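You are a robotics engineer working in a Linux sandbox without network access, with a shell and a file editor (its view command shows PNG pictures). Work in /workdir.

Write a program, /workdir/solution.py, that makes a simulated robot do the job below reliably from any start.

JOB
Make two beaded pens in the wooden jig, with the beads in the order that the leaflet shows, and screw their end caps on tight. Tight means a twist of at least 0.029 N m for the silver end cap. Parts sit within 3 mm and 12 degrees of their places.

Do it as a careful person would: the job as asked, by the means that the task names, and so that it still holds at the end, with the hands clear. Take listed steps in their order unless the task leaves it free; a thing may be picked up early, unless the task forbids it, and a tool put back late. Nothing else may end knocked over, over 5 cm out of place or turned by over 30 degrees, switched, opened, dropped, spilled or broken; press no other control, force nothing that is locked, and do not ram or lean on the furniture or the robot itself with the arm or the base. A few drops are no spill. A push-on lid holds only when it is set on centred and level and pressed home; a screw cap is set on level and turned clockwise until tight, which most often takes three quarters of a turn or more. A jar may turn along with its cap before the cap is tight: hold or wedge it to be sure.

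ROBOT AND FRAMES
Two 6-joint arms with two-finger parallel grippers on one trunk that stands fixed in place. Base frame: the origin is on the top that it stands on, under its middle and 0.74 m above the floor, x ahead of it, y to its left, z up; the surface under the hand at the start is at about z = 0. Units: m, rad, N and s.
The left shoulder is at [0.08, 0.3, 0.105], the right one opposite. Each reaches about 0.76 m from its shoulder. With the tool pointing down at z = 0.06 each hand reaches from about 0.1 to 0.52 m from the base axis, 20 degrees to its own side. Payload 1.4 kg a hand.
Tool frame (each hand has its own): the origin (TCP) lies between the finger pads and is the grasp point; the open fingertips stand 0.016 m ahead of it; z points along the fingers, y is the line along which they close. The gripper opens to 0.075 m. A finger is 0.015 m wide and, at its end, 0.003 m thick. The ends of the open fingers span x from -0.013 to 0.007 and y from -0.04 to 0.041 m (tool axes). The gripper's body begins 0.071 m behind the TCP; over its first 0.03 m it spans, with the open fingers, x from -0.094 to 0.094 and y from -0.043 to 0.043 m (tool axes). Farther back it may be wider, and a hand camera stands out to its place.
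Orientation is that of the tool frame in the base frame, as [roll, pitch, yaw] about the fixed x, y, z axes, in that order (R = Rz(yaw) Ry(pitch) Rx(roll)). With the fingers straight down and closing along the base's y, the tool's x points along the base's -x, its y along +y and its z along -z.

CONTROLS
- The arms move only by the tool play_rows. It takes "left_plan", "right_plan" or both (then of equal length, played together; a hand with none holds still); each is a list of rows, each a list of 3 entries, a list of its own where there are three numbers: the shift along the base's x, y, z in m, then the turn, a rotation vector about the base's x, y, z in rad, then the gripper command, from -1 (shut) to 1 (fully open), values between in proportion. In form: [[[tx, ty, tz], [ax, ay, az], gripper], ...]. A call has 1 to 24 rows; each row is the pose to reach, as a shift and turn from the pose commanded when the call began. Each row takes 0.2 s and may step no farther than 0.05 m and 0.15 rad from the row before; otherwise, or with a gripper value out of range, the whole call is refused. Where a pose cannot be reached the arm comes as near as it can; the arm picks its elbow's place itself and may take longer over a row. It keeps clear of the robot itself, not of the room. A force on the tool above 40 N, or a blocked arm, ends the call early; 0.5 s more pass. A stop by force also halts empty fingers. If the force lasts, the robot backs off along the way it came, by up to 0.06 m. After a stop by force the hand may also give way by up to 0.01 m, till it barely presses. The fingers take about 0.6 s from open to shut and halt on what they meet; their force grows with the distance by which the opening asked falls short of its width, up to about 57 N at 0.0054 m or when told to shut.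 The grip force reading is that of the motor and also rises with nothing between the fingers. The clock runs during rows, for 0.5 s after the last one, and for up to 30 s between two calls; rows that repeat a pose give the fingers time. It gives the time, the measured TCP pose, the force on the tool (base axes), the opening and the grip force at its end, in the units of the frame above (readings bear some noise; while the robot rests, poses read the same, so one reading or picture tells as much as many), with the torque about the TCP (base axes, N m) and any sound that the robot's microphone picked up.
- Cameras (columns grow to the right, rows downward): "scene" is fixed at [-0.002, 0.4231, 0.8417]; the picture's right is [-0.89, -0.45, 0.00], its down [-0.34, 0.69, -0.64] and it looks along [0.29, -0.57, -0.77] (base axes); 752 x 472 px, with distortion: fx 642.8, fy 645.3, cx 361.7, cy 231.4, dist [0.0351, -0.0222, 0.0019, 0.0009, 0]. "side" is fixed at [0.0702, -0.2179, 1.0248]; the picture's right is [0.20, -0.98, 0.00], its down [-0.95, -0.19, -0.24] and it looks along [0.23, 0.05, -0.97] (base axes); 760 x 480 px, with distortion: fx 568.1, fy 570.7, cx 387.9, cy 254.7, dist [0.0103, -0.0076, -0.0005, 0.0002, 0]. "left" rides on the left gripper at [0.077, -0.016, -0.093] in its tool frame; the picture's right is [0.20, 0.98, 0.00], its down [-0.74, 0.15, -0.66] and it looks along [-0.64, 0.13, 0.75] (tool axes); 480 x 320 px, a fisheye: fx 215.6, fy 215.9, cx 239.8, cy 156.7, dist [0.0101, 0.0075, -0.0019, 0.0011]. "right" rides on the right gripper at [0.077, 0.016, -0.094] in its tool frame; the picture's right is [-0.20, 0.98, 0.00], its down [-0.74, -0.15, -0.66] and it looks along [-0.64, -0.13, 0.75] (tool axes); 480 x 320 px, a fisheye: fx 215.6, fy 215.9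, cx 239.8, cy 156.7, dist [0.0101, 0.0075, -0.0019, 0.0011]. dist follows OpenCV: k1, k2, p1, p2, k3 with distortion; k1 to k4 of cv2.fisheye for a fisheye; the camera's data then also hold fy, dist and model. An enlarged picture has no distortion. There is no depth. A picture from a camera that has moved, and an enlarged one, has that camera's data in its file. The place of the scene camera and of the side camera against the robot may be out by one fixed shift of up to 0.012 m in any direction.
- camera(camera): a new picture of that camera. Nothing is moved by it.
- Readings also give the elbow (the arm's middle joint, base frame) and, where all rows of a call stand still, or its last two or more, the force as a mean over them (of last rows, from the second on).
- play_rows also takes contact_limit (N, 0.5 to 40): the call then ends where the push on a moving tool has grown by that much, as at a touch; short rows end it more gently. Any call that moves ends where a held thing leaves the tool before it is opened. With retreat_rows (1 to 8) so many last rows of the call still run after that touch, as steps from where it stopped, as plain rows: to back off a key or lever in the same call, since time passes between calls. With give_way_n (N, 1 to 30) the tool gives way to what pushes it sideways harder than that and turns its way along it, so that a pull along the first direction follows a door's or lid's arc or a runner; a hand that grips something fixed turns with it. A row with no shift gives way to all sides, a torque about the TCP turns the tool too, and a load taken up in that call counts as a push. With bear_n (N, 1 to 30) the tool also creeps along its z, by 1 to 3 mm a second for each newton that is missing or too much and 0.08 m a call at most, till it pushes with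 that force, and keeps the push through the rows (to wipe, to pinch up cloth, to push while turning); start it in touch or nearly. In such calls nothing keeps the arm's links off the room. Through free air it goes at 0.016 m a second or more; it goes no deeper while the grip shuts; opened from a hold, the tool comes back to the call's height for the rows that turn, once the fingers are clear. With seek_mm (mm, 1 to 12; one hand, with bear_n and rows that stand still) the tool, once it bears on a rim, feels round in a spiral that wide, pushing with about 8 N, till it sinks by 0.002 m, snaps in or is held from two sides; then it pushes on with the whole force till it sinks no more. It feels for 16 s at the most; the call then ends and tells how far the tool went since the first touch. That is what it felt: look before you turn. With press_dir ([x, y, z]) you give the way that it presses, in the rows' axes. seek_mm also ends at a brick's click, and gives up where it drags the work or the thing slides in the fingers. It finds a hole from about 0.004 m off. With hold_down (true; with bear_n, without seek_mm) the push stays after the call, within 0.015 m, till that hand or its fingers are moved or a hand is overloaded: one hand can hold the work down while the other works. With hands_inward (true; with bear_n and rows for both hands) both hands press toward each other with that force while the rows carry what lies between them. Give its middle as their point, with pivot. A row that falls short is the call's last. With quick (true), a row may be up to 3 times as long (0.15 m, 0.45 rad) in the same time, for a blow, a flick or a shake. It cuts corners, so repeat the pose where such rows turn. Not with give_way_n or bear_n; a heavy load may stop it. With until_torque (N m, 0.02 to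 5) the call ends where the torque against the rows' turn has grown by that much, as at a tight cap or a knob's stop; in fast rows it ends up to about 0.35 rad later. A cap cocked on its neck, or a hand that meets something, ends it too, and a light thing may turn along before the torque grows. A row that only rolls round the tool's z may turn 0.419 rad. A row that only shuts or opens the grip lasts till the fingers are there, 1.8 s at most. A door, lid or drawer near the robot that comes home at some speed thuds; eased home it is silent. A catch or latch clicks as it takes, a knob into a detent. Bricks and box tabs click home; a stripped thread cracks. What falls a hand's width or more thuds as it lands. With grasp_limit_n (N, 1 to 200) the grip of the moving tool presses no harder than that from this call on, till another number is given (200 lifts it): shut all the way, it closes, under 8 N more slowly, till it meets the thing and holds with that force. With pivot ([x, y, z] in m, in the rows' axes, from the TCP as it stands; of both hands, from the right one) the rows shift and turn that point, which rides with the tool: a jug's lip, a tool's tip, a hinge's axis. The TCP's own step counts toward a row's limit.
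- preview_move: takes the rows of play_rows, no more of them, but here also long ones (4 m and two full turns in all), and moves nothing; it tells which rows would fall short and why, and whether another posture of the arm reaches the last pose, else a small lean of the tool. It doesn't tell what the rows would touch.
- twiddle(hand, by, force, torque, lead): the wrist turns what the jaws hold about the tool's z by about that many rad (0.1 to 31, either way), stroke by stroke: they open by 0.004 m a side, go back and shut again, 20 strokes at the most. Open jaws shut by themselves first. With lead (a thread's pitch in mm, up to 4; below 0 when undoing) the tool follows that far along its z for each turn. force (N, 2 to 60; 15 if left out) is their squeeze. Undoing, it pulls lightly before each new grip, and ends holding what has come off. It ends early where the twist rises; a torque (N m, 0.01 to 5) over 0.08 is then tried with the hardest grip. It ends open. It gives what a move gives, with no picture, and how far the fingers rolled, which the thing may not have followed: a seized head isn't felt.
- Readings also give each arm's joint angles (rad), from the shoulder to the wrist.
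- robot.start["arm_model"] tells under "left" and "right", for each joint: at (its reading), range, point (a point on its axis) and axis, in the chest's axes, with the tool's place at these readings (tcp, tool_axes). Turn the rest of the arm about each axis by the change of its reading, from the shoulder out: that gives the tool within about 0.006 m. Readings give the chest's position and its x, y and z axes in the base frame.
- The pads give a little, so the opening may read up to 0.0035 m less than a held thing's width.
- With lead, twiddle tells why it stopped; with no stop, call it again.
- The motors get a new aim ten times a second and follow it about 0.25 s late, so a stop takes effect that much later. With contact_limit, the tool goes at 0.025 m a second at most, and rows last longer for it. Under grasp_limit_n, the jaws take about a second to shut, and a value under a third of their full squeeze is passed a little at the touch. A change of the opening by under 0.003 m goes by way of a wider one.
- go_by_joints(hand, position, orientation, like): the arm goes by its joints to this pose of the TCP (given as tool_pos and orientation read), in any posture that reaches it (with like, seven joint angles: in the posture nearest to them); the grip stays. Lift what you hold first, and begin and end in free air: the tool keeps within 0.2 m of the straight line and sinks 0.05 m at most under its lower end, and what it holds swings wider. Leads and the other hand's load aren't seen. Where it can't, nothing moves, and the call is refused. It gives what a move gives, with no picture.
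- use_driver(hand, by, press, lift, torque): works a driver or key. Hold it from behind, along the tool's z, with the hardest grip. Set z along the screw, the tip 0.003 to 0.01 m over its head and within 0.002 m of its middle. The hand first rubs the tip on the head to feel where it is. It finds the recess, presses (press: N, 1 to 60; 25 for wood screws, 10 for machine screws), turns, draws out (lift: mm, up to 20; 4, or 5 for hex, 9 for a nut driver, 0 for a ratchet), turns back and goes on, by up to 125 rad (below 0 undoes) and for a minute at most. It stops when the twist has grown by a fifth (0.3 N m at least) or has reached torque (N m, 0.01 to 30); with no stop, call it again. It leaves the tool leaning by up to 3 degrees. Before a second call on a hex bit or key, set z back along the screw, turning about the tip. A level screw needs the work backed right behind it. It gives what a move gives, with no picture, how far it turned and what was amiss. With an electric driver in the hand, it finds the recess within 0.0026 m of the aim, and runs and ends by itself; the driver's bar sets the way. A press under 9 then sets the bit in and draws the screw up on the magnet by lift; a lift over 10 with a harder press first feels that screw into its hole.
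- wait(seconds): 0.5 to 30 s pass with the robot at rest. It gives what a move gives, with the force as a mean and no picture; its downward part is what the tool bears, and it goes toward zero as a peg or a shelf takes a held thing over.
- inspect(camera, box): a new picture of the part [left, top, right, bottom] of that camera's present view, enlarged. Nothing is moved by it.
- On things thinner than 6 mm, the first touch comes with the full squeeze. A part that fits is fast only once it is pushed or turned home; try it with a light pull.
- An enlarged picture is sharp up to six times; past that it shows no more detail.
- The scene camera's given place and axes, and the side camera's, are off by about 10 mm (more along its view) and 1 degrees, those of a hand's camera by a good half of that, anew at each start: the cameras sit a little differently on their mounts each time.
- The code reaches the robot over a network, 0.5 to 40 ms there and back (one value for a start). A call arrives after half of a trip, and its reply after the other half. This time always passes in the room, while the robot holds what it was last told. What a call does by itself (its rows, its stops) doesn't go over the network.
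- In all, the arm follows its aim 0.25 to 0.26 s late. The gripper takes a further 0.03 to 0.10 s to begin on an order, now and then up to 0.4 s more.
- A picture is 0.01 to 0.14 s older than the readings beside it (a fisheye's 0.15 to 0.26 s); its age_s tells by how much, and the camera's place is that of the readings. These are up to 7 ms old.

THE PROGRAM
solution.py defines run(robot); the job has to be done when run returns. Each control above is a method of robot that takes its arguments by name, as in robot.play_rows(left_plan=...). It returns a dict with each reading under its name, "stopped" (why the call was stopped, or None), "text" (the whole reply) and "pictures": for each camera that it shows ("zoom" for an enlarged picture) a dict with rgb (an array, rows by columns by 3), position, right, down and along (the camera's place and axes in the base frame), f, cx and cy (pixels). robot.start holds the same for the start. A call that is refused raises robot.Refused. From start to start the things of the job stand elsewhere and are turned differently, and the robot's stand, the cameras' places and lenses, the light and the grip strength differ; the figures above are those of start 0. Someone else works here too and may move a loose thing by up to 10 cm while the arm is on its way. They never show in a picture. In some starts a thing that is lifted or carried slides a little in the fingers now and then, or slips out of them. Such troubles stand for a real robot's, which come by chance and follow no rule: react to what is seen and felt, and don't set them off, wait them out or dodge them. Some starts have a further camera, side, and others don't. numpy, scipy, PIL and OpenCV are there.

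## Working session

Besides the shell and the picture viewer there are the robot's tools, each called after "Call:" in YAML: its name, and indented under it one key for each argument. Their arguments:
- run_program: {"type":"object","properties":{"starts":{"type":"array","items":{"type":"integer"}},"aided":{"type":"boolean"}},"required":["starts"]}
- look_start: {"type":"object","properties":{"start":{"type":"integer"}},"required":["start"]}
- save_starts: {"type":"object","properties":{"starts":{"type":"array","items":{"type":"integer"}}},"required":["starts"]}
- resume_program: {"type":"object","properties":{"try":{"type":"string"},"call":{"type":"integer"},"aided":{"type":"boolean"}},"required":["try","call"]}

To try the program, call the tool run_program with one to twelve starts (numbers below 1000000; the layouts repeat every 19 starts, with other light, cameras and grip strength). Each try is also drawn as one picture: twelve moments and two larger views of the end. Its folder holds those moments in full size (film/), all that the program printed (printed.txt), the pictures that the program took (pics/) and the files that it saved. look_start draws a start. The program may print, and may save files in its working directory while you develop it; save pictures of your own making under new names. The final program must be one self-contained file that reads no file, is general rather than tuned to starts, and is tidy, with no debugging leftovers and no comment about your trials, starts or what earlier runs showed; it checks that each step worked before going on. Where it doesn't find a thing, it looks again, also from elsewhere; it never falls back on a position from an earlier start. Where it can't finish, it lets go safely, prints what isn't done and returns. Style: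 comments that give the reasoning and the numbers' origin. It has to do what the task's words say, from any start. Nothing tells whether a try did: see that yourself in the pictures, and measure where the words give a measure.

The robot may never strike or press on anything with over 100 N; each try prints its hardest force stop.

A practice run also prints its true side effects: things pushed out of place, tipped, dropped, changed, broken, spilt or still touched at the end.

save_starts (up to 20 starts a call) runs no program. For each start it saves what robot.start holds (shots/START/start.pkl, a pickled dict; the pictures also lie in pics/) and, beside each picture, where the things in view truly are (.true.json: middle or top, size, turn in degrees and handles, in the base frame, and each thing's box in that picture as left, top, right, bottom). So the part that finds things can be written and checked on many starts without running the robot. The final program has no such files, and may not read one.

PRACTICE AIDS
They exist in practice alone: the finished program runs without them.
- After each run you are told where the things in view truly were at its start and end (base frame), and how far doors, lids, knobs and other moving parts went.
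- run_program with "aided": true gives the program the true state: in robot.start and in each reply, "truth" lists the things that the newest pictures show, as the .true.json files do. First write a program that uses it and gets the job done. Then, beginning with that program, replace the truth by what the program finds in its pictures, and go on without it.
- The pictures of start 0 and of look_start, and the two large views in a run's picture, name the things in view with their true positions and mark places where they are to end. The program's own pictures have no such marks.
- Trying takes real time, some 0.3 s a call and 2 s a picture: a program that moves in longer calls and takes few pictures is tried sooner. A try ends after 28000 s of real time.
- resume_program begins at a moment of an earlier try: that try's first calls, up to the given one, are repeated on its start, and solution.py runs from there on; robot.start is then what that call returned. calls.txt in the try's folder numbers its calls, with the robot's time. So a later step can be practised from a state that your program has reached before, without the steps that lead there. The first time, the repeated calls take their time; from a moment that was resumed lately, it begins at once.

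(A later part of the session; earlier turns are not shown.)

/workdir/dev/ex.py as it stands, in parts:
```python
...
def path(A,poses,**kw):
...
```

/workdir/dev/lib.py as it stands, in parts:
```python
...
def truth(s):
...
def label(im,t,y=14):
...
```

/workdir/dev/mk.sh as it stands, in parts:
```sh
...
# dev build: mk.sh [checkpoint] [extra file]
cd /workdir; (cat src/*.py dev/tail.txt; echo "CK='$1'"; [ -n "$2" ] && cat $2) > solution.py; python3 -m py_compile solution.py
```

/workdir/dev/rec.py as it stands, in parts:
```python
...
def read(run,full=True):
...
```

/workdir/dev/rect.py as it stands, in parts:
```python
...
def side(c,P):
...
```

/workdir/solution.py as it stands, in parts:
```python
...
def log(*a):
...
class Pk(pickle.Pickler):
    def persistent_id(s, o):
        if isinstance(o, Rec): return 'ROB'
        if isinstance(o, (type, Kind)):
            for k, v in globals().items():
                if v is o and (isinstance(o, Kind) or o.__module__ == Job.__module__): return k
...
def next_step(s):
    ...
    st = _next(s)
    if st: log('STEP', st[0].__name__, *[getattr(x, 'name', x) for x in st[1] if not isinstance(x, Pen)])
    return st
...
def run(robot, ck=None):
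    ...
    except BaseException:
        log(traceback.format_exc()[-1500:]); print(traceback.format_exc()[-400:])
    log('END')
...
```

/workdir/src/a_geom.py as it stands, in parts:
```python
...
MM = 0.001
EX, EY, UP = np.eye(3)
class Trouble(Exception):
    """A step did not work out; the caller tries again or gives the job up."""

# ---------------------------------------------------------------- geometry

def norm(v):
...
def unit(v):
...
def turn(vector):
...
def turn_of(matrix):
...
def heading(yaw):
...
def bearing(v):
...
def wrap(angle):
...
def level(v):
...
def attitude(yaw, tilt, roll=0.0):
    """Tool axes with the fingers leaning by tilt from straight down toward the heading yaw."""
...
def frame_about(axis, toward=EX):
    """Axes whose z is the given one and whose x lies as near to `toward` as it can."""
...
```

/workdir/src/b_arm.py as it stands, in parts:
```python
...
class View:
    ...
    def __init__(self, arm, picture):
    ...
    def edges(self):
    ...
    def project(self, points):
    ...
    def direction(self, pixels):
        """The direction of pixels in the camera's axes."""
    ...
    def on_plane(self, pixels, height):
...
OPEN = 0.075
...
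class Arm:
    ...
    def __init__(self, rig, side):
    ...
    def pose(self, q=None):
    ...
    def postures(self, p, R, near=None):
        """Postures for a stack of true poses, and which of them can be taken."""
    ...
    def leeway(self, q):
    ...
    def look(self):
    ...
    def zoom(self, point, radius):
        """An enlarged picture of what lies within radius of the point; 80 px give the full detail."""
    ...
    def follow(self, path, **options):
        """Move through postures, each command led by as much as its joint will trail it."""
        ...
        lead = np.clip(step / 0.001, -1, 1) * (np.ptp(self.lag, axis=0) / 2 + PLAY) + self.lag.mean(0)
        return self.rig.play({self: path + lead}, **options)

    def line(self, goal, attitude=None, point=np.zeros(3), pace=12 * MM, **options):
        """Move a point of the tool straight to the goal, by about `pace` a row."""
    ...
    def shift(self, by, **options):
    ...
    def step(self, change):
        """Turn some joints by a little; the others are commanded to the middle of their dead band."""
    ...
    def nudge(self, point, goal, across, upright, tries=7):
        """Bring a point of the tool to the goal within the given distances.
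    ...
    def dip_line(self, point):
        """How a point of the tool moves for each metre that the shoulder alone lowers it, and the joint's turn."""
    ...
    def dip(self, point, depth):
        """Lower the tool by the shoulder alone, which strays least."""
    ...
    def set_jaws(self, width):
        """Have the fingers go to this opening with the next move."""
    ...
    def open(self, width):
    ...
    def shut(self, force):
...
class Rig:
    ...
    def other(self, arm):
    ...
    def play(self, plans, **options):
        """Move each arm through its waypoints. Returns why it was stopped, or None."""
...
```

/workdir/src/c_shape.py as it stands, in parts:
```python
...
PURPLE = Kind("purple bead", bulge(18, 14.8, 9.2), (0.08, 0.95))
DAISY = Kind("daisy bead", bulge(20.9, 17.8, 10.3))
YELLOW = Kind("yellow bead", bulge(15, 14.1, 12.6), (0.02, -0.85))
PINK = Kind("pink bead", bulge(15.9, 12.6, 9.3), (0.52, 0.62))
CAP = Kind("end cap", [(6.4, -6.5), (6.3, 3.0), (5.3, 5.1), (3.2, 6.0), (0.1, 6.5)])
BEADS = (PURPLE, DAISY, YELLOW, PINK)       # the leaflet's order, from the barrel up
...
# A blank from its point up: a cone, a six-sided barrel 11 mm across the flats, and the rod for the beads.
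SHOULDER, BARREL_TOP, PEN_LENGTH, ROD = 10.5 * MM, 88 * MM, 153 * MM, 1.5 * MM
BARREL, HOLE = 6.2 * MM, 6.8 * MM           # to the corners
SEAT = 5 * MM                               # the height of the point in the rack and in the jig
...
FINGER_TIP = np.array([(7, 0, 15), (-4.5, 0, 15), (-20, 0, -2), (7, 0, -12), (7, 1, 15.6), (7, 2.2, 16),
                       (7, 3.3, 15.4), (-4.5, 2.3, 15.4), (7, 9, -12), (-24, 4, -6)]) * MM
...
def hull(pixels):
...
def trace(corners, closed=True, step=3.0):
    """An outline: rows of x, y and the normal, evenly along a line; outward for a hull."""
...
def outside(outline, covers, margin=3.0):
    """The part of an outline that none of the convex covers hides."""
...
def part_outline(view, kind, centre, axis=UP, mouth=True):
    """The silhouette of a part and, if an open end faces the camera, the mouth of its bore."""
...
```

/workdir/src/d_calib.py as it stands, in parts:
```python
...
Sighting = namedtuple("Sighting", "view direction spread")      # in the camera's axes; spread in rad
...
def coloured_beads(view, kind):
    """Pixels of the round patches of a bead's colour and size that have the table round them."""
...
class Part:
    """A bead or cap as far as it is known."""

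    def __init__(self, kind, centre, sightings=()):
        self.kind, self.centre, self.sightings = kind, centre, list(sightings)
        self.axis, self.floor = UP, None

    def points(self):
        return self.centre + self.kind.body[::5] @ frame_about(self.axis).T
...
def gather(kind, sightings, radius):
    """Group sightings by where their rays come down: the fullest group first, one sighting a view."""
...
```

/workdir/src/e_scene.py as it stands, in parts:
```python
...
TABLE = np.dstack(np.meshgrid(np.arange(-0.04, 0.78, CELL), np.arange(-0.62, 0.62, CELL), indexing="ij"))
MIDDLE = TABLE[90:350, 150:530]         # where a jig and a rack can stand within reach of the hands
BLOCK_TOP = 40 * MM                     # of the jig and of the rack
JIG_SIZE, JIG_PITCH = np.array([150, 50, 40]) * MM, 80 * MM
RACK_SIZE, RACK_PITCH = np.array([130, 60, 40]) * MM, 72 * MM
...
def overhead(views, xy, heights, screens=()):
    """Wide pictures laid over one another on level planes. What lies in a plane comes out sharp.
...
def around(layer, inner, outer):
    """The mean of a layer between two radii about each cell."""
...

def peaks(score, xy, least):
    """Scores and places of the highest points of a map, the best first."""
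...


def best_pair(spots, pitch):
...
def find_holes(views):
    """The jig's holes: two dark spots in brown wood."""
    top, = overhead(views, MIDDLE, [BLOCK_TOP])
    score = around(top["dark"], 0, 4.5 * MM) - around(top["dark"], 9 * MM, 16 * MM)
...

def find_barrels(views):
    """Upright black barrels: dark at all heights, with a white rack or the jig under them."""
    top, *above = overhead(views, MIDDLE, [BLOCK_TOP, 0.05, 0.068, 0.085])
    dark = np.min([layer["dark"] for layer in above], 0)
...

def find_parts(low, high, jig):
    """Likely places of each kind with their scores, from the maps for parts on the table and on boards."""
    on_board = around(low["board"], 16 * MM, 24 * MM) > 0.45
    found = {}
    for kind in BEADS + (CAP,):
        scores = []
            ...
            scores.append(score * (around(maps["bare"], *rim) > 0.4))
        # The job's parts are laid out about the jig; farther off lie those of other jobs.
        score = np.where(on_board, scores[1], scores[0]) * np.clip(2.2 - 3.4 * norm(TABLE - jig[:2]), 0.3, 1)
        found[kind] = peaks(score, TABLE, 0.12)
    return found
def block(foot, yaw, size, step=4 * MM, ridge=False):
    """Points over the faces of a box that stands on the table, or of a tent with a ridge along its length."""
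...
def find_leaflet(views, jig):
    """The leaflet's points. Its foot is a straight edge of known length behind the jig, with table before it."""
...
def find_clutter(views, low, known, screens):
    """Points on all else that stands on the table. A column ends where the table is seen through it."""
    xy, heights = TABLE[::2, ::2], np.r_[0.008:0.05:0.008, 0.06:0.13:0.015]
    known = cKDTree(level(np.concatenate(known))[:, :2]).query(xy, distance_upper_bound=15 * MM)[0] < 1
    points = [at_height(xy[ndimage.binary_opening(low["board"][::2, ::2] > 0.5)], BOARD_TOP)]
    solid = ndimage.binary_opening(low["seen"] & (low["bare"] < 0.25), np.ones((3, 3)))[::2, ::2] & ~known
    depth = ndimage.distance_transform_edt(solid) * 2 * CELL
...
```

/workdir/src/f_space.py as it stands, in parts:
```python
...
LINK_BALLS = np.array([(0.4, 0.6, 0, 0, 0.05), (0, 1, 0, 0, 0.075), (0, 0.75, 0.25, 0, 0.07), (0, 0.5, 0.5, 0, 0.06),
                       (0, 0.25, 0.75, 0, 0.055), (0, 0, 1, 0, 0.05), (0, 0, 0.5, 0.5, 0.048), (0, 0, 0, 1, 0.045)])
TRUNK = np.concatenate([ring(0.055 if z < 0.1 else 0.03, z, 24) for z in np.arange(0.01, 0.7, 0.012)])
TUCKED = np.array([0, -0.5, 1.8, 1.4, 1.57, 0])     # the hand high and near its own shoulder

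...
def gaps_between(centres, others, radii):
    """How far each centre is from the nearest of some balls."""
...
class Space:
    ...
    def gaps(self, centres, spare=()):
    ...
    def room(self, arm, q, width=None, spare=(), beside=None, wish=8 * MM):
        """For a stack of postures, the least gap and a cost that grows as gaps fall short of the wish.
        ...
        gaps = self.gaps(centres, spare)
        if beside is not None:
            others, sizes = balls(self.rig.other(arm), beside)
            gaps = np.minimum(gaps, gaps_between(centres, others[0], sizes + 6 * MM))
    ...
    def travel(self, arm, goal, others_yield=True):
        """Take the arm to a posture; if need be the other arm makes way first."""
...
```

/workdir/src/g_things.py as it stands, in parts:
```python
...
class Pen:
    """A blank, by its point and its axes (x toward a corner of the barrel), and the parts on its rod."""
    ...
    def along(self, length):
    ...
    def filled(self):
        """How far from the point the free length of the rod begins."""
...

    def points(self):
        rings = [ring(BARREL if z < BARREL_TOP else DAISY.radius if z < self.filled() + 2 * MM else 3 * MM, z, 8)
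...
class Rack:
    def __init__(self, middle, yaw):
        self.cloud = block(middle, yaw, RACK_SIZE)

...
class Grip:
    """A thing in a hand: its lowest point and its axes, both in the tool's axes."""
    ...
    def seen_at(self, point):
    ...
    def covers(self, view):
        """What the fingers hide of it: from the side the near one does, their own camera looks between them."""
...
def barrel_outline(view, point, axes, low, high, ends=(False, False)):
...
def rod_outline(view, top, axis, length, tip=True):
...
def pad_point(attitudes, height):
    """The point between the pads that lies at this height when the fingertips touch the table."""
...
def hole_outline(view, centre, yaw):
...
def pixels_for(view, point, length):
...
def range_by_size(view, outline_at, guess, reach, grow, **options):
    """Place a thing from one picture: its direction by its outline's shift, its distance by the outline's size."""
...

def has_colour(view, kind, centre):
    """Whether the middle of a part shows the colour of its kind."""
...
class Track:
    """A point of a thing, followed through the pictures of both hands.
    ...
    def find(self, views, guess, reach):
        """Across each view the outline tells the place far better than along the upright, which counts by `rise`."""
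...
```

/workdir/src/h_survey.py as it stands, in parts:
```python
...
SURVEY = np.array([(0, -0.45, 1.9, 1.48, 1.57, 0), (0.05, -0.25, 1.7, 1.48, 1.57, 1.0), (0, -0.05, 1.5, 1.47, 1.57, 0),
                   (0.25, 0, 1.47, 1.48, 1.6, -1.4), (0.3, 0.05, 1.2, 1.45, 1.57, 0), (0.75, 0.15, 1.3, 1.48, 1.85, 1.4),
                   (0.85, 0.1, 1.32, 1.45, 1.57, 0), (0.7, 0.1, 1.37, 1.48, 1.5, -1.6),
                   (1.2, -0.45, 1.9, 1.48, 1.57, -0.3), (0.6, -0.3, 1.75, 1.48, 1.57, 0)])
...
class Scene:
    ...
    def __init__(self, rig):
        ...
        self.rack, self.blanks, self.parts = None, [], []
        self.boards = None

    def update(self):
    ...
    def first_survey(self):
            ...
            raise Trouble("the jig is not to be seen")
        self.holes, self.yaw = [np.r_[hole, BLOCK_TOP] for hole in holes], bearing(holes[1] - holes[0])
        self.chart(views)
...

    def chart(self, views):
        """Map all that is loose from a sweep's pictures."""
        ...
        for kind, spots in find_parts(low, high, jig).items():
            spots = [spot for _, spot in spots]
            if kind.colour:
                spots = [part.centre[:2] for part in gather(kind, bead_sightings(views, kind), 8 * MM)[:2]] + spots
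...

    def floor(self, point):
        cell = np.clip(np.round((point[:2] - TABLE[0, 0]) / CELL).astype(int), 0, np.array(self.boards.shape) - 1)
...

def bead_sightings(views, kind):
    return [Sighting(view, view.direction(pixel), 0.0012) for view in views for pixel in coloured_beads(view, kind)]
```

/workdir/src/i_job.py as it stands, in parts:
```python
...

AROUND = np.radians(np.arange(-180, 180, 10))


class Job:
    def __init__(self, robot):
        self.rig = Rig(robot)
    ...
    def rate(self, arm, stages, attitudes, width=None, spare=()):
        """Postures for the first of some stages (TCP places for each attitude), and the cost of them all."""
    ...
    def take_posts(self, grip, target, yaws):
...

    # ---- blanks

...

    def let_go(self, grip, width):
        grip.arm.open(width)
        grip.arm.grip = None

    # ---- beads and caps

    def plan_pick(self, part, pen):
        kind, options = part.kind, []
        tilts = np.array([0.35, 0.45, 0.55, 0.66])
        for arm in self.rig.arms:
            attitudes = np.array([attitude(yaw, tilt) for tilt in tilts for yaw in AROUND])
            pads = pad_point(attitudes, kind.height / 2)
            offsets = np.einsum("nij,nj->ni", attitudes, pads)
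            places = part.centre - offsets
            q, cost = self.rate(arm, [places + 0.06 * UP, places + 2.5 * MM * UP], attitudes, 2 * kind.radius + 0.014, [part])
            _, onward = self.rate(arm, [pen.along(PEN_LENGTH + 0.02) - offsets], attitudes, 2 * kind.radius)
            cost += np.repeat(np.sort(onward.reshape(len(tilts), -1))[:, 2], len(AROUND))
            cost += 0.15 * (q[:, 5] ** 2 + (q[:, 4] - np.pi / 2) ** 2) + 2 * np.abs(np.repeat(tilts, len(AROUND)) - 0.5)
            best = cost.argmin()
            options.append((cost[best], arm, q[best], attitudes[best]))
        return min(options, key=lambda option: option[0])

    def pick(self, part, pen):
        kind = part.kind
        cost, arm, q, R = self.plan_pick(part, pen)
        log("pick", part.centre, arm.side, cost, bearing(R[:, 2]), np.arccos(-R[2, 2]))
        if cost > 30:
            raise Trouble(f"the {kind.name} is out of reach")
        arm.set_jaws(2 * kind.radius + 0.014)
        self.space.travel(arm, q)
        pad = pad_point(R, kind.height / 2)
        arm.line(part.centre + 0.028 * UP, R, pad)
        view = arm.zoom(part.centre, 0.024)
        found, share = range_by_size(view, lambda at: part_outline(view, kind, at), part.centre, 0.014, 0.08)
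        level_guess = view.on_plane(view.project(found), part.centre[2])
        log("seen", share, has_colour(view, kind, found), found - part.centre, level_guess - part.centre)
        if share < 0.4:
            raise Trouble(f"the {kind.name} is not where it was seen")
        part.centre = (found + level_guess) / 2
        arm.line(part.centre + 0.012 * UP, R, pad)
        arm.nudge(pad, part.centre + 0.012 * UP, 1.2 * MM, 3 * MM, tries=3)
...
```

```bash
cd /workdir; python3 - <<'E'
import re
def sub(f,a,b,n=1):
    s=open('src/'+f).read(); assert a in s,(f,a); open('src/'+f,'w').write(s.replace(a,b) if n==0 else s.replace(a,b,n))
sub('c_shape.py','10.5 * MM, 88 * MM','13 * MM, 88 * MM')
sub('e_scene.py','''BLOCK_TOP = 40 * MM                     # of the jig and of the rack
JIG_SIZE, JIG_PITCH = np.array([150, 50, 40]) * MM, 80 * MM''','''JIG_SIZE, JIG_PITCH = np.array([150, 50, 43]) * MM, 80 * MM''')
sub('e_scene.py','MIDDLE, [BLOCK_TOP])','MIDDLE, [JIG_SIZE[2]])')
sub('e_scene.py','[BLOCK_TOP, 0.05,','[RACK_SIZE[2], 0.05,')
sub('h_survey.py','np.r_[hole, BLOCK_TOP]','np.r_[hole, JIG_SIZE[2]]')
sub('e_scene.py','def find_parts(low, high, jig):','def find_parts(low, high, jig, blocks):')
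sub('e_scene.py','''    found = {}
''','''    # The job's parts are laid out about the jig; farther off lie those of other jobs. Blocks have dull edges.
    likely = np.clip(2.2 - 3.4 * norm(TABLE - jig[:2]), 0.3, 1) * np.where(near(TABLE, blocks, 12 * MM), 0.6, 1)
    found = {}
''')
sub('e_scene.py','''        # The job's parts are laid out about the jig; farther off lie those of other jobs.
        score = np.where(on_board, scores[1], scores[0]) * np.clip(2.2 - 3.4 * norm(TABLE - jig[:2]), 0.3, 1)
        found[kind] = peaks(score, TABLE, 0.12)''','''        found[kind] = [spot for _, spot in peaks(np.where(on_board, scores[1], scores[0]) * likely, TABLE, 0.12)]''')
sub('e_scene.py','''Likely places of each kind with their scores,''','''Likely places of each kind, the likeliest first,''')
sub('e_scene.py','''def peaks(''','''def near(xy, clouds, distance):
    """The cells that lie within a distance of the clouds' footprints."""
    return np.isfinite(cKDTree(np.concatenate(clouds)[:, :2]).query(xy, distance_upper_bound=distance)[0])


def peaks(''')
sub('e_scene.py','''    known = cKDTree(level(np.concatenate(known))[:, :2]).query(xy, distance_upper_bound=15 * MM)[0] < 1
''','')
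sub('e_scene.py','[::2, ::2] & ~known','[::2, ::2] & ~near(xy, known, 15 * MM)')

sub('f_space.py','''TUCKED =''','''FOOT_BALLS, FOOT = np.array([(0, 0.03, 0.04), (0, -0.03, 0.04)]), 0.08       # a hand is kept so far from its own arm's foot
TUCKED =''')
sub('f_space.py','''        if beside is not None:
''','''        hand = slice(-len(LINK_BALLS))
        gaps[:, hand] = np.minimum(gaps[:, hand], gaps_between(centres[:, hand], arm.chain.base + FOOT_BALLS, FOOT))
        if beside is not None:
''')

s=open('src/h_survey.py').read()
a=s.index('    def chart('); b=s.index('    def floor(')
s=s[:a]+'''    def survey_again(self):
        """Sweep the table once more, round what now stands in the jig."""
        views = []
        for arm in self.rig.arms:
            arm.set_jaws(OPEN)
            self.space.travel(self.rig.other(arm), TUCKED)
            for q in SURVEY[::-1]:
                if self.space.room(arm, q, beside=TUCKED)[0][0] > 0.02:
                    self.space.travel(arm, q)
                    views.append(arm.look())
        self.chart(views)

    def chart(self, views):
        """Map all that is loose from a sweep's pictures."""
        jig, pens = np.mean(self.holes, 0), [pen for pen in self.pens if pen]
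        leaflet, jig_points = find_leaflet(views, jig), block(jig, self.yaw, JIG_SIZE)
        if len(pens) < 2:
            self.find_blanks(views)
        blocks = [jig_points] + [thing.points() for thing in pens + self.blanks + [self.rack] if thing]
        screens = [leaflet[leaflet[:, 2] > 0.015][::7]] + blocks
        low, high = overhead(views, TABLE, [7 * MM, 17 * MM], screens)
        self.boards = around(low["board"], 12 * MM, 22 * MM) > 0.5
        self.parts = []
        for kind, spots in find_parts(low, high, jig, blocks).items():
            wanted = 2 - sum(kind in pen.parts for pen in pens)
            if kind.colour:
                spots = [part.centre[:2] for part in gather(kind, bead_sightings(views, kind, pens), 8 * MM)] + spots
            for spot in spots:
                taken = [part.centre for part in self.parts] + [part.centre for part in self.rejected if part.kind is kind]
                if sum(part.kind is kind for part in self.parts) < wanted and all(norm(spot - other[:2]) > 13 * MM for other in taken):
                    self.parts.append(Part(kind, np.r_[spot, self.floor(spot) + kind.height / 2]))
        known = [leaflet] + blocks + [[part.centre] for part in self.parts]
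        self.space.fixed = cKDTree(np.concatenate([TRUNK, leaflet, jig_points, find_clutter(views, low, known, screens)]))
        self.update()
        log("chart", *[f"{p.kind.name[:3]}{p.centre[0]*1000:.0f},{p.centre[1]*1000:.0f}" for p in self.parts], *[b.point for b in self.blanks])

    def find_blanks(self, views):
        barrels = find_barrels(views)
        pair = best_pair(barrels, RACK_PITCH)
        if pair:
            self.rack = Rack(np.r_[np.mean(pair, 0), 0], bearing(pair[1] - pair[0]))
        self.blanks = [Pen(np.r_[spot, SEAT], self.rack.yaw) for spot in pair or [spot for _, spot in barrels[:1]]]

'''+s[b:]
s=s.replace('''def bead_sightings(views, kind):
    return [Sighting(view, view.direction(pixel), 0.0012) for view in views for pixel in coloured_beads(view, kind)]''','''def bead_sightings(views, kind, pens=()):
    """The beads of a colour in wide pictures, but for those on the pens."""
    return [Sighting(view, view.direction(pixel), 0.0012) for view in views for pixel in coloured_beads(view, kind)
            if all(norm(view.project(pen.points()) - pixel).min() > 8 for pen in pens)]''')
s=s.replace("        self.boards = None\n","        self.rejected = []                  # parts that a near look did not bear out\n        self.boards = None\n")
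open('src/h_survey.py','w').write(s)

sub('g_things.py','''        self.cloud = block(middle, yaw, RACK_SIZE)''','''        self.yaw, self.cloud = yaw, block(middle, yaw, RACK_SIZE)''')
sub('g_things.py','''def has_colour(''','''def likely_axis(views, kind, centre):
    """The axis of a part, from which of its ways of lying explains the most edges in the pictures."""
    leans = (60, 90, 105, 180) if kind is CAP else (50, 70, 90)
    axes = [UP] + [turn(heading(yaw) * np.radians(lean)) @ UP
                   for lean in leans for yaw in np.arange(1 if lean == 180 else 24) * np.pi / 12]
    scores = np.zeros(len(axes))
    for view in views:
        fit = view.edges.fit(trace(hull(view.project(centre + kind.body))), view.project(centre),
                             pixels_for(view, centre, 6 * MM), 0.06)
        seen = view.eye + view.ray(fit.pixel) * norm(centre - view.eye)
        for i, axis in enumerate(axes):
            outline = part_outline(view, kind, seen, axis)
            share = view.edges.fit(outline, fit.pixel, pixels_for(view, centre, 2 * MM), 0.04).share
            scores[i] += len(outline) * (share - 0.25) / pixels_for(view, centre, 1)
    log("axis", scores[0] / scores[1:].max(), axes[scores[1:].argmax() + 1])
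    scores[0] *= 1.12       # most parts stand, and of so many wrong outlines one fits well by chance
    return axes[scores.argmax()]


def has_colour(''')
sub('d_calib.py','''    def points(self):''','''    def rest(self):
        """How high its middle is above what it rests on."""
        return -(self.kind.body @ frame_about(self.axis)[2]).min()

    def points(self):''')
sub('d_calib.py',"self.axis, self.floor = UP, None\n","self.axis, self.floor = UP, None\n        self.failed = []        # attitudes in which a hand did not get it\n")
sub('a_geom.py','''# ---------------------------------------------------------------- geometry''','''class Lost(Trouble):
    """Something is not where it was thought to be; the table has to be looked over again."""


# ---------------------------------------------------------------- geometry''')

s=open('src/i_job.py').read()
a=s.index('    # ---- blanks')
s=s[:a]+'''    def let_go(self, grip, width):
        grip.arm.open(width)
        grip.arm.grip = None

    # ---- blanks

    def fetch_blank(self):
        scene, options = self.scene, []
        for arm, pen in itertools.product(self.rig.arms, scene.blanks):
            # The pads have to meet two flats. The tool leans far enough for the rod to pass the gripper's body.
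            poses = list(itertools.product(np.arange(6) * np.pi / 3, (-0.17, 0, 0.17), (0.82, 0.95)))
            attitudes = np.array([attitude(bearing(pen.axes[:, 0]) + flat + off, tilt) for flat, off, tilt in poses])
            places = pen.along(0.066) - attitudes[:, :, 2] * 4 * MM
            q, cost = self.rate(arm, [places - attitudes[:, :, 2] * 0.055, places, places + 0.055 * UP], attitudes, 0.036, [pen])
            cost += [abs(off) * 3 + tilt for _, off, tilt in poses]
            options.append((cost.min(), arm, pen, q[cost.argmin()], attitudes[cost.argmin()]))
        cost, arm, pen, q, R = min(options, key=lambda option: option[0], default=[np.inf] * 5)
        if cost > 30:
            raise Lost("no blank is within reach")
        arm.set_jaws(0.036)
        self.space.travel(arm, q)
        foot = RACK_SIZE[2] - SEAT
        middle = (foot + BARREL_TOP) / 2
        view = arm.zoom(pen.along(middle), 0.045)
        found, share = range_by_size(
            view, lambda at: barrel_outline(view, at - UP * middle, pen.axes, foot, BARREL_TOP, (True, True)),
            pen.along(middle), 0.015, 0.1, swing=0.06, dark=True)
        log("blank", share, found - pen.along(middle))
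        if share < 0.5:
            raise Lost("the blank is not where it was seen")
        pen.point = found - UP * middle
        place = pen.along(0.066) - R[:, 2] * 4 * MM
        arm.line(place, R)
        arm.nudge(np.zeros(3), place, 1.0 * MM, 2 * MM, tries=3)
        arm.shut(40)
        log("width", arm.width)
        if not 8.5 * MM < arm.width < 13 * MM:
            arm.open(0.036)
            arm.shift(-0.055 * R[:, 2])
            raise Lost("the fingers missed the blank")
        arm.grip = Grip(arm, None, pen.point, frame_about(UP, R[:, 2]))
        scene.blanks.remove(pen)
        scene.update()
        arm.shift(0.06 * UP, pace=8 * MM)

    def seat_blank(self, grip):
        scene, arm = self.scene, grip.arm
        index = scene.pens.index(None)
        hole = scene.holes[index]
        corners = scene.yaw + np.arange(6) * np.pi / 3
        arms = self.take_posts(grip, hole, corners)

        def blank_outline(view, point):
            axes = grip.place()[1]
            return outside(barrel_outline(view, point - axes[:, 2] * SHOULDER, axes, SHOULDER, 0.052, (True, False)),
                           grip.covers(view))

        blank = Track(blank_outline, grow=0.04, swing=0.12, dark=True)
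        mouth = Track(lambda view, centre: hole_outline(view, centre, scene.yaw), rise=0.3, dark=True)
        for height, reach in ((14 * MM, 14 * MM), (2 * MM, 4 * MM), (-4 * MM, 2 * MM)):
            corner = corners[np.abs(wrap(corners - bearing(grip.place()[1][:, 0]))).argmin()]
            arm.line(hole + height * UP, turn(UP * corner) @ grip.axes.T, grip.point, pace=6 * MM)
            if height < 10 * MM:
                arm.nudge(grip.point, hole + height * UP, 0.6 * MM, 1.5 * MM, tries=3)
            views = [a.zoom(hole + 0.022 * UP, 0.036) for a in arms]
            point, axes = grip.place()
            shoulder = blank.find(views, point + axes[:, 2] * SHOULDER, reach)
            axis, seen = blank.axis(views, shoulder, axes[:, 2]), mouth.find(views, hole, min(reach, 8 * MM))
            log("pen", blank.share, mouth.share, shoulder - seen, axis, seen)
            if blank.share < 0.45 or mouth.share < 0.35:
                raise Trouble("the blank and its hole are not seen well enough")
            hole, grip.axes = seen, arm.pose()[1].T @ frame_about(axis, axes[:, 0])
            grip.seen_at(shoulder - axis * SHOULDER)
        self.work_in(grip, hole, corner)
        seat = hole - (JIG_SIZE[2] - SEAT) * UP
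        arm.line(seat, point=grip.point, pace=3 * MM)
        log("pushed", grip.place()[0] - seat, arm.force / 1000)
        scene.pens[index] = pen = Pen(seat, corner)
        self.let_go(grip, 0.036)
        scene.update()
        arm.shift(-0.06 * arm.pose()[1][:, 2])
        top = Track(lambda view, at: barrel_outline(view, at - UP * BARREL_TOP, pen.axes, 0.045, BARREL_TOP, (False, True)),
                    grow=0.04, swing=0.06, dark=True)
        found = top.find([a.zoom(pen.along(0.065), 0.036) for a in arms], pen.along(BARREL_TOP), 0.012)
        log("seated", top.share, found - pen.along(BARREL_TOP))
        pen.axes = frame_about(found - seat, pen.axes[:, 0])

    def work_in(self, grip, hole, corner):
        """Get the barrel's shoulder past the rim, which leaves it 0.4 mm all round.

        If it rests on the rim, it is rubbed from one corner of the hole to the opposite one:
        the cone centres itself in each corner, so the way between them leads over the middle.
        """
        arm, shoulder = grip.arm, grip.point + grip.axes[:, 2] * SHOULDER

        def height():
            p, R = arm.pose()
            return (p + R @ shoulder - hole)[2]

        for attempt in range(5):
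            arm.nudge(shoulder, hole - 2.5 * MM * arm.dip_line(shoulder)[0], 0.3 * MM, 1 * MM)
            arm.dip(shoulder, height() + 5 * MM)
            log("dip", height() * 1000)
            R = arm.pose()[1]
            for way in (corner + np.pi / 3, corner - np.pi / 3):
                if height() < -2 * MM:
                    return
                swings = np.outer([0.5, 1, 1, 0.3, -0.3, -1, -1, -0.3, 0.3, 1, 0.3, 0], heading(way)) * (4 + attempt) * MM
                places = hole - 4 * MM * UP + swings - R @ shoulder
                arm.follow(arm.postures(places, [R] * len(places), arm.q)[0])
                log("rub", height() * 1000)
            if height() < -2 * MM:
                return
        raise Trouble("the blank does not go into the jig")

    # ---- beads and caps

    def plan_pick(self, part, pen):
        """The best hand and attitude for a part, and whether it can go to the pen as it is held then."""
        kind, options = part.kind, []
        standing = part.axis[2] > 0.99
        yaws = AROUND if abs(part.axis[2]) > 0.99 else bearing(part.axis) + np.r_[-0.15, 0, 0.15, np.pi - 0.15, np.pi, np.pi + 0.15]
        tilts, yaws = np.meshgrid(TILTS, yaws, indexing="ij")
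        attitudes = np.array([attitude(*pose) for pose in zip(yaws.ravel(), tilts.ravel())])
        offsets = np.einsum("nij,nj->ni", attitudes, pad_point(attitudes, part.rest()))
        for arm in self.rig.arms:
            places = part.centre - offsets
            q, cost = self.rate(arm, [places + 0.055 * UP, places + 2.5 * MM * UP], attitudes, opening(kind), [part])
            cost += 0.15 * (q[:, 5] ** 2 + (q[:, 4] - np.pi / 2) ** 2)
            cost += sum(6 * (norm(turn_of(attitudes @ R.T)) < 0.3) for R in part.failed)
            if standing:
                onward = self.rate(arm, [pen.along(PEN_LENGTH + 0.02) - offsets], attitudes, 2 * kind.radius)[1]
                onward = np.repeat(np.sort(onward.reshape(tilts.shape))[:, 2], len(AROUND)) + 2 * np.abs(tilts.ravel() - 0.5)
                onward[tilts.ravel() < 0.15] = np.inf
                direct = onward < DETOUR
                cost += np.minimum(onward, DETOUR)
            else:
                direct = np.zeros(len(cost), bool)
                lean = np.abs(upright_tilt(kind, part.axis @ attitudes))
                cost += 8 * np.maximum(lean - TILTS[-1], 0) + 20 * np.abs(part.axis @ attitudes)[:, 1] ** 2
            best = cost.argmin()
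            options.append((cost[best], arm, q[best], attitudes[best], direct[best]))
        return min(options, key=lambda option: option[0])

    def look_at(self, arm, part, R):
        """Place a part from just above it, and tell how it lies. Returns whether that is as was thought."""
        kind, pad, views = part.kind, pad_point(R, part.rest()), []
        # A standing part shows as such at a glance; for the others a steeper view is added.
        for height in (0.028, 0.085):
            arm.line(part.centre + height * UP, R, pad)
            views.append(arm.zoom(part.centre, 0.026))
            if len(views) == 1:
                fit = views[0].edges.fit(part_outline(views[0], kind, part.centre, part.axis, mouth=False), views[0].project(part.centre),
                                         pixels_for(views[0], part.centre, 0.014), 0.08)
                guess = views[0].eye + views[0].ray(fit.pixel) * norm(part.centre - views[0].eye)
                if fit.share < 0.25 or not has_colour(views[0], kind, guess):
                    log("not seen", fit.share)
                    break
            axis = likely_axis(views, kind, guess)
            if axis is UP or abs(axis @ part.axis) > 0.95 and part.axis is not UP or len(views) == 2:
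                found, share = range_by_size(views[0], lambda at: part_outline(views[0], kind, at, axis), guess, 4 * MM, 0.08)
                log("seen", share, found - part.centre)
                if share < 0.45:
                    break
                turned = axis @ part.axis
                # The size tells the distance better than the height of the table does, which the arm knows roughly.
                part.axis, part.centre = axis, 0.75 * found + 0.25 * views[0].on_plane(views[0].project(found), part.centre[2])
                return (turned if kind is CAP else abs(turned)) > 0.95
        self.scene.rejected.append(part)
        raise Lost(f"the {kind.name} is not where it was seen")

    def fetch_part(self, pen, kind):
        part = next((part for part in self.scene.parts if part.kind is kind), None)
        if part is None:
            self.scene.rejected.clear()
            raise Lost(f"no {kind.name} is to be seen")
        cost, arm, q, R, direct = self.plan_pick(part, pen)
        log("pick", part.centre, part.axis, arm.side, cost, bearing(R[:, 1]) - np.pi / 2, np.arcsin(-R[2, 0]), direct)
        if cost > 60:
            raise Lost(f"the {kind.name} is out of reach")
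        arm.set_jaws(opening(kind))
        part.failed.append(R)
        self.space.travel(arm, q)
        if not self.look_at(arm, part, R):
            part.failed.pop()
            return
        pad = pad_point(R, part.rest())
        arm.line(part.centre + 0.012 * UP, R, pad)
        arm.nudge(pad, part.centre + 0.012 * UP, 1.2 * MM, 3 * MM, tries=3)
        # Aiming a little low lets the fingertips rest on the table, which sets their height better than the joints can.
        arm.line(part.centre - 2.5 * MM * UP, R, pad, pace=6 * MM)
        p, R = arm.pose()
        log("down", p + R @ pad - part.centre)
        arm.shut(PINCH)
        log("width", arm.width)
        if not holds(arm, kind, 1.8 * MM if part.axis is UP else 3.5 * MM):
            arm.open(opening(kind))
            arm.shift(0.04 * UP)
            raise Trouble(f"the fingers missed the {kind.name}")
        p, R = arm.pose()
        centre = p + R @ (R.T @ (part.centre - p) * [1, 0, 1])
        axis = unit(R @ (R.T @ part.axis * [1, 0, 1])) if part.axis is not UP else UP
        axis = -axis if kind is not CAP and axis @ R[:, 2] > 0 else axis
        arm.grip = Grip(arm, kind, centre - axis * kind.height / 2, frame_about(axis))
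        arm.grip.fit = direct
        self.scene.parts.remove(part)
        self.scene.update()
        arm.shift(0.05 * UP)

    def put_down(self, grip):
        """Set a part down in a free place where a hand gets at it well, and as nearly upright as the table allows."""
        arm, kind = grip.arm, grip.kind
        upright = upright_tilt(kind, grip.axes[:, 2])
        middle = grip.point + grip.axes[:, 2] * kind.height / 2
        bases = np.array([other.chain.base for other in self.rig.arms for _ in range(24)])
        ways = np.array([heading(yaw) * reach for reach in (0.26, 0.3, 0.35) for yaw in np.linspace(-1.3, 0.3, 8)])
        spots = bases + np.r_[ways, ways * [1, -1, 1]]
        free = self.space.gaps(spots + 0.06 * UP) > 0.059
        options = []
        for tilt in {np.clip(upright, low, TILTS[-1]) for low in (-0.6, -0.3)}:
            attitudes = np.array([attitude(yaw, tilt) for yaw in AROUND[::2]])
            which, how = np.array(list(itertools.product(np.flatnonzero(free), range(len(attitudes))))).T
            R = attitudes[how]
            lowest = max(Part(kind, middle, axis=R[0] @ grip.axes[:, 2]).rest(),
                         ((FINGER_TIP - middle) @ -R[0, 2]).max())
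            places = spots[which] + lowest * UP - R @ middle
            q, cost = self.rate(arm, [places + 0.05 * UP, places + 3 * MM * UP], R, opening(kind))
            cost += 0.15 * (q[:, 5] ** 2 + (q[:, 4] - np.pi / 2) ** 2) + 8 * abs(upright - tilt) + norm(spots[which] - arm.pose()[0])
            if abs(upright - tilt) > 0.4:
                # If it falls back on its side, the end that belongs on top is to face an arm.
                cost += 2 * (unit(level(R @ grip.axes[:, 2])) * unit(spots - bases)[which]).sum(1)
            best = cost.argmin()
            options.append((cost[best], q[best], R[best], spots[which[best]], lowest, abs(upright - tilt)))
        cost, q, R, spot, lowest, lean = min(options, key=lambda option: option[0])
        log("put", spot, cost, upright, lean)
        if cost > 45:
            raise Trouble(f"there is no place to put the {kind.name} down")
        self.space.travel(arm, q)
        arm.line(spot + (lowest - 1 * MM) * UP, R, middle, pace=8 * MM)
        p, R = arm.pose()
        part = Part(kind, level(p + R @ middle), axis=UP if lean < 0.7 else unit(level(R @ grip.axes[:, 2])))
        part.centre[2] = part.rest()
        self.let_go(grip, opening(kind))
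        arm.shift(0.05 * UP)
        self.scene.parts.insert(0, part)
        self.scene.update()

    def thread(self, grip, pen):
        arm, kind, tip = grip.arm, grip.kind, pen.along(PEN_LENGTH)
        grip.fit = False        # should this fail, the part is set down and taken anew
        arms = self.take_posts(grip, tip, AROUND)
        arm.line(tip + 10 * MM * UP, point=grip.point)

        def held_outline(view, mouth):
            axis = grip.place()[1][:, 2]
            return outside(part_outline(view, kind, mouth + axis * kind.height / 2, axis), grip.covers(view))

        def free_rod(view, top):
            mouth, axes = grip.place()
            cover = hull(view.project(mouth + held.strays[view.arm] + (kind.body + UP * kind.height / 2) @ axes.T))
            return outside(rod_outline(view, top, pen.axes[:, 2], min(PEN_LENGTH - pen.filled(), 0.03)),
                           [cover] + grip.covers(view))

        held, rod = Track(held_outline, grow=0.03), Track(free_rod, swing=0.04)

        def measure(reach):
            nonlocal tip
            views = [a.zoom(tip - 2 * MM * UP, 0.028) for a in arms]
            mouth = held.find(views, grip.place()[0], reach)
            grip.seen_at(mouth)
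            tip = rod.find(views, tip, reach)
            log("rod", held.share, rod.share, mouth - tip, grip.point, tip, held.strays[arm], rod.strays[arm])
            return mouth - tip

        measure(8 * MM)
        for attempt in range(4):
            for _ in range(3):
                arm.nudge(grip.point, tip - 3 * MM * arm.dip_line(grip.point)[0], 0.4 * MM, 1 * MM)
                gap = measure(2.5 * MM)
                if norm(level(gap + gap[2] * arm.dip_line(grip.point)[0])) < 0.7 * MM and gap[2] > 0.5 * MM:
                    break
            arm.dip(grip.point, gap[2] + 6 * MM)
            gap = grip.place()[0] - tip
            log("dip", gap, arm.force / 1000)
            if gap[2] < -2 * MM:
                break
            arm.dip(grip.point, -6 * MM)
        else:
            raise Trouble(f"the {kind.name} does not go onto the rod")
        pen.axes = frame_about(tip - pen.point, pen.axes[:, 0])
        pen.point = tip - pen.axes[:, 2] * PEN_LENGTH
        self.let_go(grip, opening(kind))
        arm.shift(0.03 * UP - 0.02 * arm.pose()[1][:, 2])
        centre = pen.along(min(pen.filled(), PEN_LENGTH - 3 * MM) + kind.height / 2)
        view = arms[1].zoom(centre, 0.025)
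        fit = view.edges.fit(part_outline(view, kind, centre, mouth=False), view.project(centre), pixels_for(view, centre, 6 * MM), 0.04)
        log("on", fit.share, (fit.pixel - view.project(centre)) / pixels_for(view, centre, 1), has_colour(view, kind, centre))
        if fit.share < 0.4 or not has_colour(view, kind, centre):
            raise Lost(f"the {kind.name} did not stay on the rod")
        pen.parts.append(kind)
        self.scene.update()

    # ---- screwing

    def plan_strokes(self, pen, centre):
        """The hand and the longest run of headings through which it can turn the cap, clockwise."""
        options, yaws = [], np.radians(np.arange(180, -180, -5))
        for arm, tilt in itertools.product(self.rig.arms, (0.35, 0.45, 0.55, 0.65, 0.75)):
            attitudes = np.array([attitude(yaw, tilt) for yaw in yaws])
            pad = pad_point(attitudes[0], CAP.height / 2 - 1 * MM)
            q, cost = self.rate(arm, [centre - attitudes @ pad], attitudes, 0.03, [pen])
            runs, count = ndimage.label((cost < 1.2) & (arm.leeway(q) > 0.08))
            for run in range(1, count + 1):
                index = np.flatnonzero(runs == run)
                index = index[max(0, (len(index) - 23) // 2):][:23]
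                options.append((len(index) - 5 * tilt, arm, attitudes[index], pad))
        return max(options, key=lambda option: option[0], default=[0] * 4)

    def screw(self, pen):
        centre = pen.along(PEN_LENGTH - 3 * MM + CAP.height / 2)
        worth, arm, attitudes, pad = self.plan_strokes(pen, centre)
        if worth < 3:
            raise Trouble("no hand can turn the cap")
        log("strokes", arm.side, len(attitudes), np.arcsin(-attitudes[0][2, 0]))
        self.space.travel(self.rig.other(arm), TUCKED)
        arm.set_jaws(0.03)
        self.space.travel(arm, arm.postures(centre + 0.035 * UP - attitudes[0] @ pad, attitudes[0])[0][0])
        arm.line(centre + 0.012 * UP, attitudes[0], pad)

        def sweep(order):
            return arm.follow(arm.postures(centre - order @ pad, order, arm.q)[0])

        turned = 0
        for stroke in range(26):
            view = arm.zoom(centre - 6 * MM * UP, 0.02)
            cap, share = range_by_size(view, lambda at: part_outline(view, CAP, at), centre, 6 * MM, 0.04)
            below = cap - UP * (CAP.height + PINK.height) / 2
            fit = view.edges.fit(outside(part_outline(view, PINK, below, mouth=False), [hull(view.project(cap + CAP.body))]),
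                                 view.project(below), pixels_for(view, below, 4 * MM), 0.03)
            ray = view.ray(fit.pixel)
            gap = below[2] - (view.eye + ray * norm(level(below - view.eye)) / norm(level(ray)))[2]
            ray = unit(cap - view.eye)
            seen = view.eye + ray * (0.8 * norm(centre - view.eye) + 0.2 * norm(cap - view.eye))
            p, R = arm.pose()
            log("cap", turned / 2 / np.pi, share, fit.share, gap * 1000, cap - centre, p + R @ pad - seen)
            centre = seen
            if stroke == 0:
                arm.line(centre, attitudes[0], pad)
            arm.nudge(pad, centre, 1.5 * MM, 1 * MM, tries=3)
            arm.shut(16)
            first = arm.width
            sweep(attitudes[1::2] if len(attitudes) % 2 == 0 else attitudes[2::2])
            p, R = arm.pose()
            log("stroke", first, arm.width, p + R @ pad - centre)
            turned += (len(attitudes) - 1) * np.radians(5)
            arm.open(0.03)
            if turned > 5.3 * 2 * np.pi:
                break
            sweep(attitudes[::-1][1::2] if len(attitudes) % 2 == 0 else attitudes[::-1][2::2])
        arm.shift(0.04 * UP)
        pen.tight = True

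    # ---- the order of the steps

    def next_step(self):
        scene = self.scene
        grip = next((arm.grip for arm in self.rig.arms if arm.grip), None)
        if not scene.holes:
            return scene.first_survey, ()
        if None in scene.pens:
            return (self.seat_blank, (grip,)) if grip else (self.fetch_blank, ())
        for pen in scene.pens:
            if CAP in pen.parts and not pen.tight:
                return self.screw, (pen,)
        pen = min(scene.pens, key=lambda pen: len(pen.parts))
        if grip:
            return (self.thread, (grip, pen)) if grip.fit else (self.put_down, (grip,))
        if CAP not in pen.parts:
            return self.fetch_part, (pen, (BEADS + (CAP,))[len(pen.parts)])

    def do(self):
        troubles = 0
        while step := self.next_step():
            try:
                step[0](*step[1])
            except Trouble as trouble:
                log("TROUBLE", trouble)
                troubles += 1
                if troubles > 5:
                    raise
                for arm in self.rig.arms:
                    if arm.grip and arm.width < 4 * MM:
                        arm.grip, trouble = None, Lost()
                if isinstance(trouble, Lost):
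                    self.scene.survey_again()
        for arm in self.rig.arms:
            self.space.travel(arm, TUCKED)


def opening(kind):
    return 2 * kind.radius + 14 * MM


def holds(arm, kind, within):
    """Whether the fingers' opening is that of a part; the pads give by about 0.7 mm."""
    return abs(arm.width - 2 * kind.radius + 0.7 * MM) < within


def upright_tilt(kind, axis):
    """The tool's tilt at which a part with this axis in the tool stands. A bead may stand on either end."""
    tilt = np.arctan2(-axis[..., 0], -axis[..., 2])
    return tilt if kind is CAP else wrap(2 * tilt) / 2


def run(robot):
    Job(robot).do()
'''
s=s.replace('''AROUND = np.radians(np.arange(-180, 180, 10))
''','''AROUND = np.radians(np.arange(-180, 180, 10))
TILTS = np.array([-0.6, -0.45, -0.3, -0.1, 0.1, 0.25, 0.35, 0.45, 0.55, 0.66])      # beyond these the hand meets the table
DETOUR = 7          # the cost of setting a part down to take it anew
PINCH = 15          # N
''')
open('src/i_job.py','w').write(s)
sub('d_calib.py','def __init__(self, kind, centre, sightings=()):','def __init__(self, kind, centre, sightings=(), axis=UP):')
sub('d_calib.py','self.axis, self.floor = UP, None','self.axis, self.floor = axis, None')
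sub('h_survey.py',"            spots = [spot for _, spot in spots]\n","",0) if "spots = [spot for _, spot in spots]" in open('src/h_survey.py').read() else 0
sub('b_arm.py','''        return self.rig.play({self: path + lead}, **options)''','''        stopped = self.rig.play({self: path + lead}, **options)
        if self.grip and self.width < 4 * MM:
            self.grip = None
            raise Lost("the load has slipped out of the fingers")
        return stopped''')
s=open('dev/tail.txt').read()
s=s.replace("if not isinstance(x, Pen)])","if not isinstance(x, (Pen, Grip))])").replace("        if isinstance(o, Rec): return 'ROB'\n","        if isinstance(o, Rec): return 'ROB'\n        if o is UP: return 'UP'\n").replace("; print(traceback.format_exc()[-400:])","")
open('dev/tail.txt','w').write(s)
E
cat > tmp/j.py <<'E'
import sys; sys.path.insert(0,'tmp')
import a,lib; lib.log=lambda *a:None
from g import *
K={'pur':PURPLE,'bla':DAISY,'yel':YELLOW,'pin':PINK,'sil':CAP}
AX={(2,'sil'):(107,100),(7,'pin'):(54,60),(10,'bla'):(90,-65),(13,'sil'):(90,180),(15,'sil'):(90,75)}
for r in RUNS:
    job=scene(r); sc=job.scene; n=int(r.split('start')[1])%19; sc.blanks=[]; sc.pens=[Pen(level(h)+UP*SEAT,sc.yaw) for h in sc.holes]; sc.update(); o=[]; t0=time.time()
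    for p in sc.parts:
        t=min([t for t in truth(n) if t['name'][:3] in K],key=lambda t:norm(t['centre']-p.centre))
        if norm(t['centre']-p.centre)>0.012 or K[t['name'][:3]] is not p.kind: o.append('FALSE %s'%p.centre); continue
        if t['tilt']>8: l,y=np.radians(AX[n,t['name'][:3]]); p.axis=heading(y)*np.sin(l)+UP*np.cos(l)
        c,arm,q,R,d=job.plan_pick(p,sc.pens[0])
        if c>2.2 or not d: o.append('%s%d,%d %s c%.1f t%.2f%s'%(p.kind.name[:3],*p.centre[:2]*1000,arm.side[0],c,np.arcsin(-R[2,0]),'' if d else ' relay'))
    print(n,len(sc.parts),'%.1fs'%((time.time()-t0)/10),'; '.join(o),[(w.side[0],len(A),round(np.arcsin(-A[0][2,0]),2)) for pen in sc.pens for _,w,A,_ in [job.plan_strokes(pen,pen.along(0.157))]])
E
python3 tmp/j.py | sed 's/np.float64//g'
```

```text
Traceback (most recent call last):
  File "/workdir/tmp/j.py", line 7, in <module>
    job=scene(r); sc=job.scene; n=int(r.split('start')[1])%19; sc.blanks=[]; sc.pens=[Pen(level(h)+UP*SEAT,sc.yaw) for h in sc.holes]; sc.update(); o=[]; t0=time.time()
  File "/workdir/tmp/g.py", line 12, in scene
    sc.calibrate(W,FV); holes=find_holes(W); sc.holes, sc.yaw = [np.r_[hole, BLOCK_TOP] for hole in holes], bearing(holes[1] - holes[0]); sc.chart(W)
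                                                                             ^^^^^^^^^
NameError: name 'BLOCK_TOP' is not defined
```

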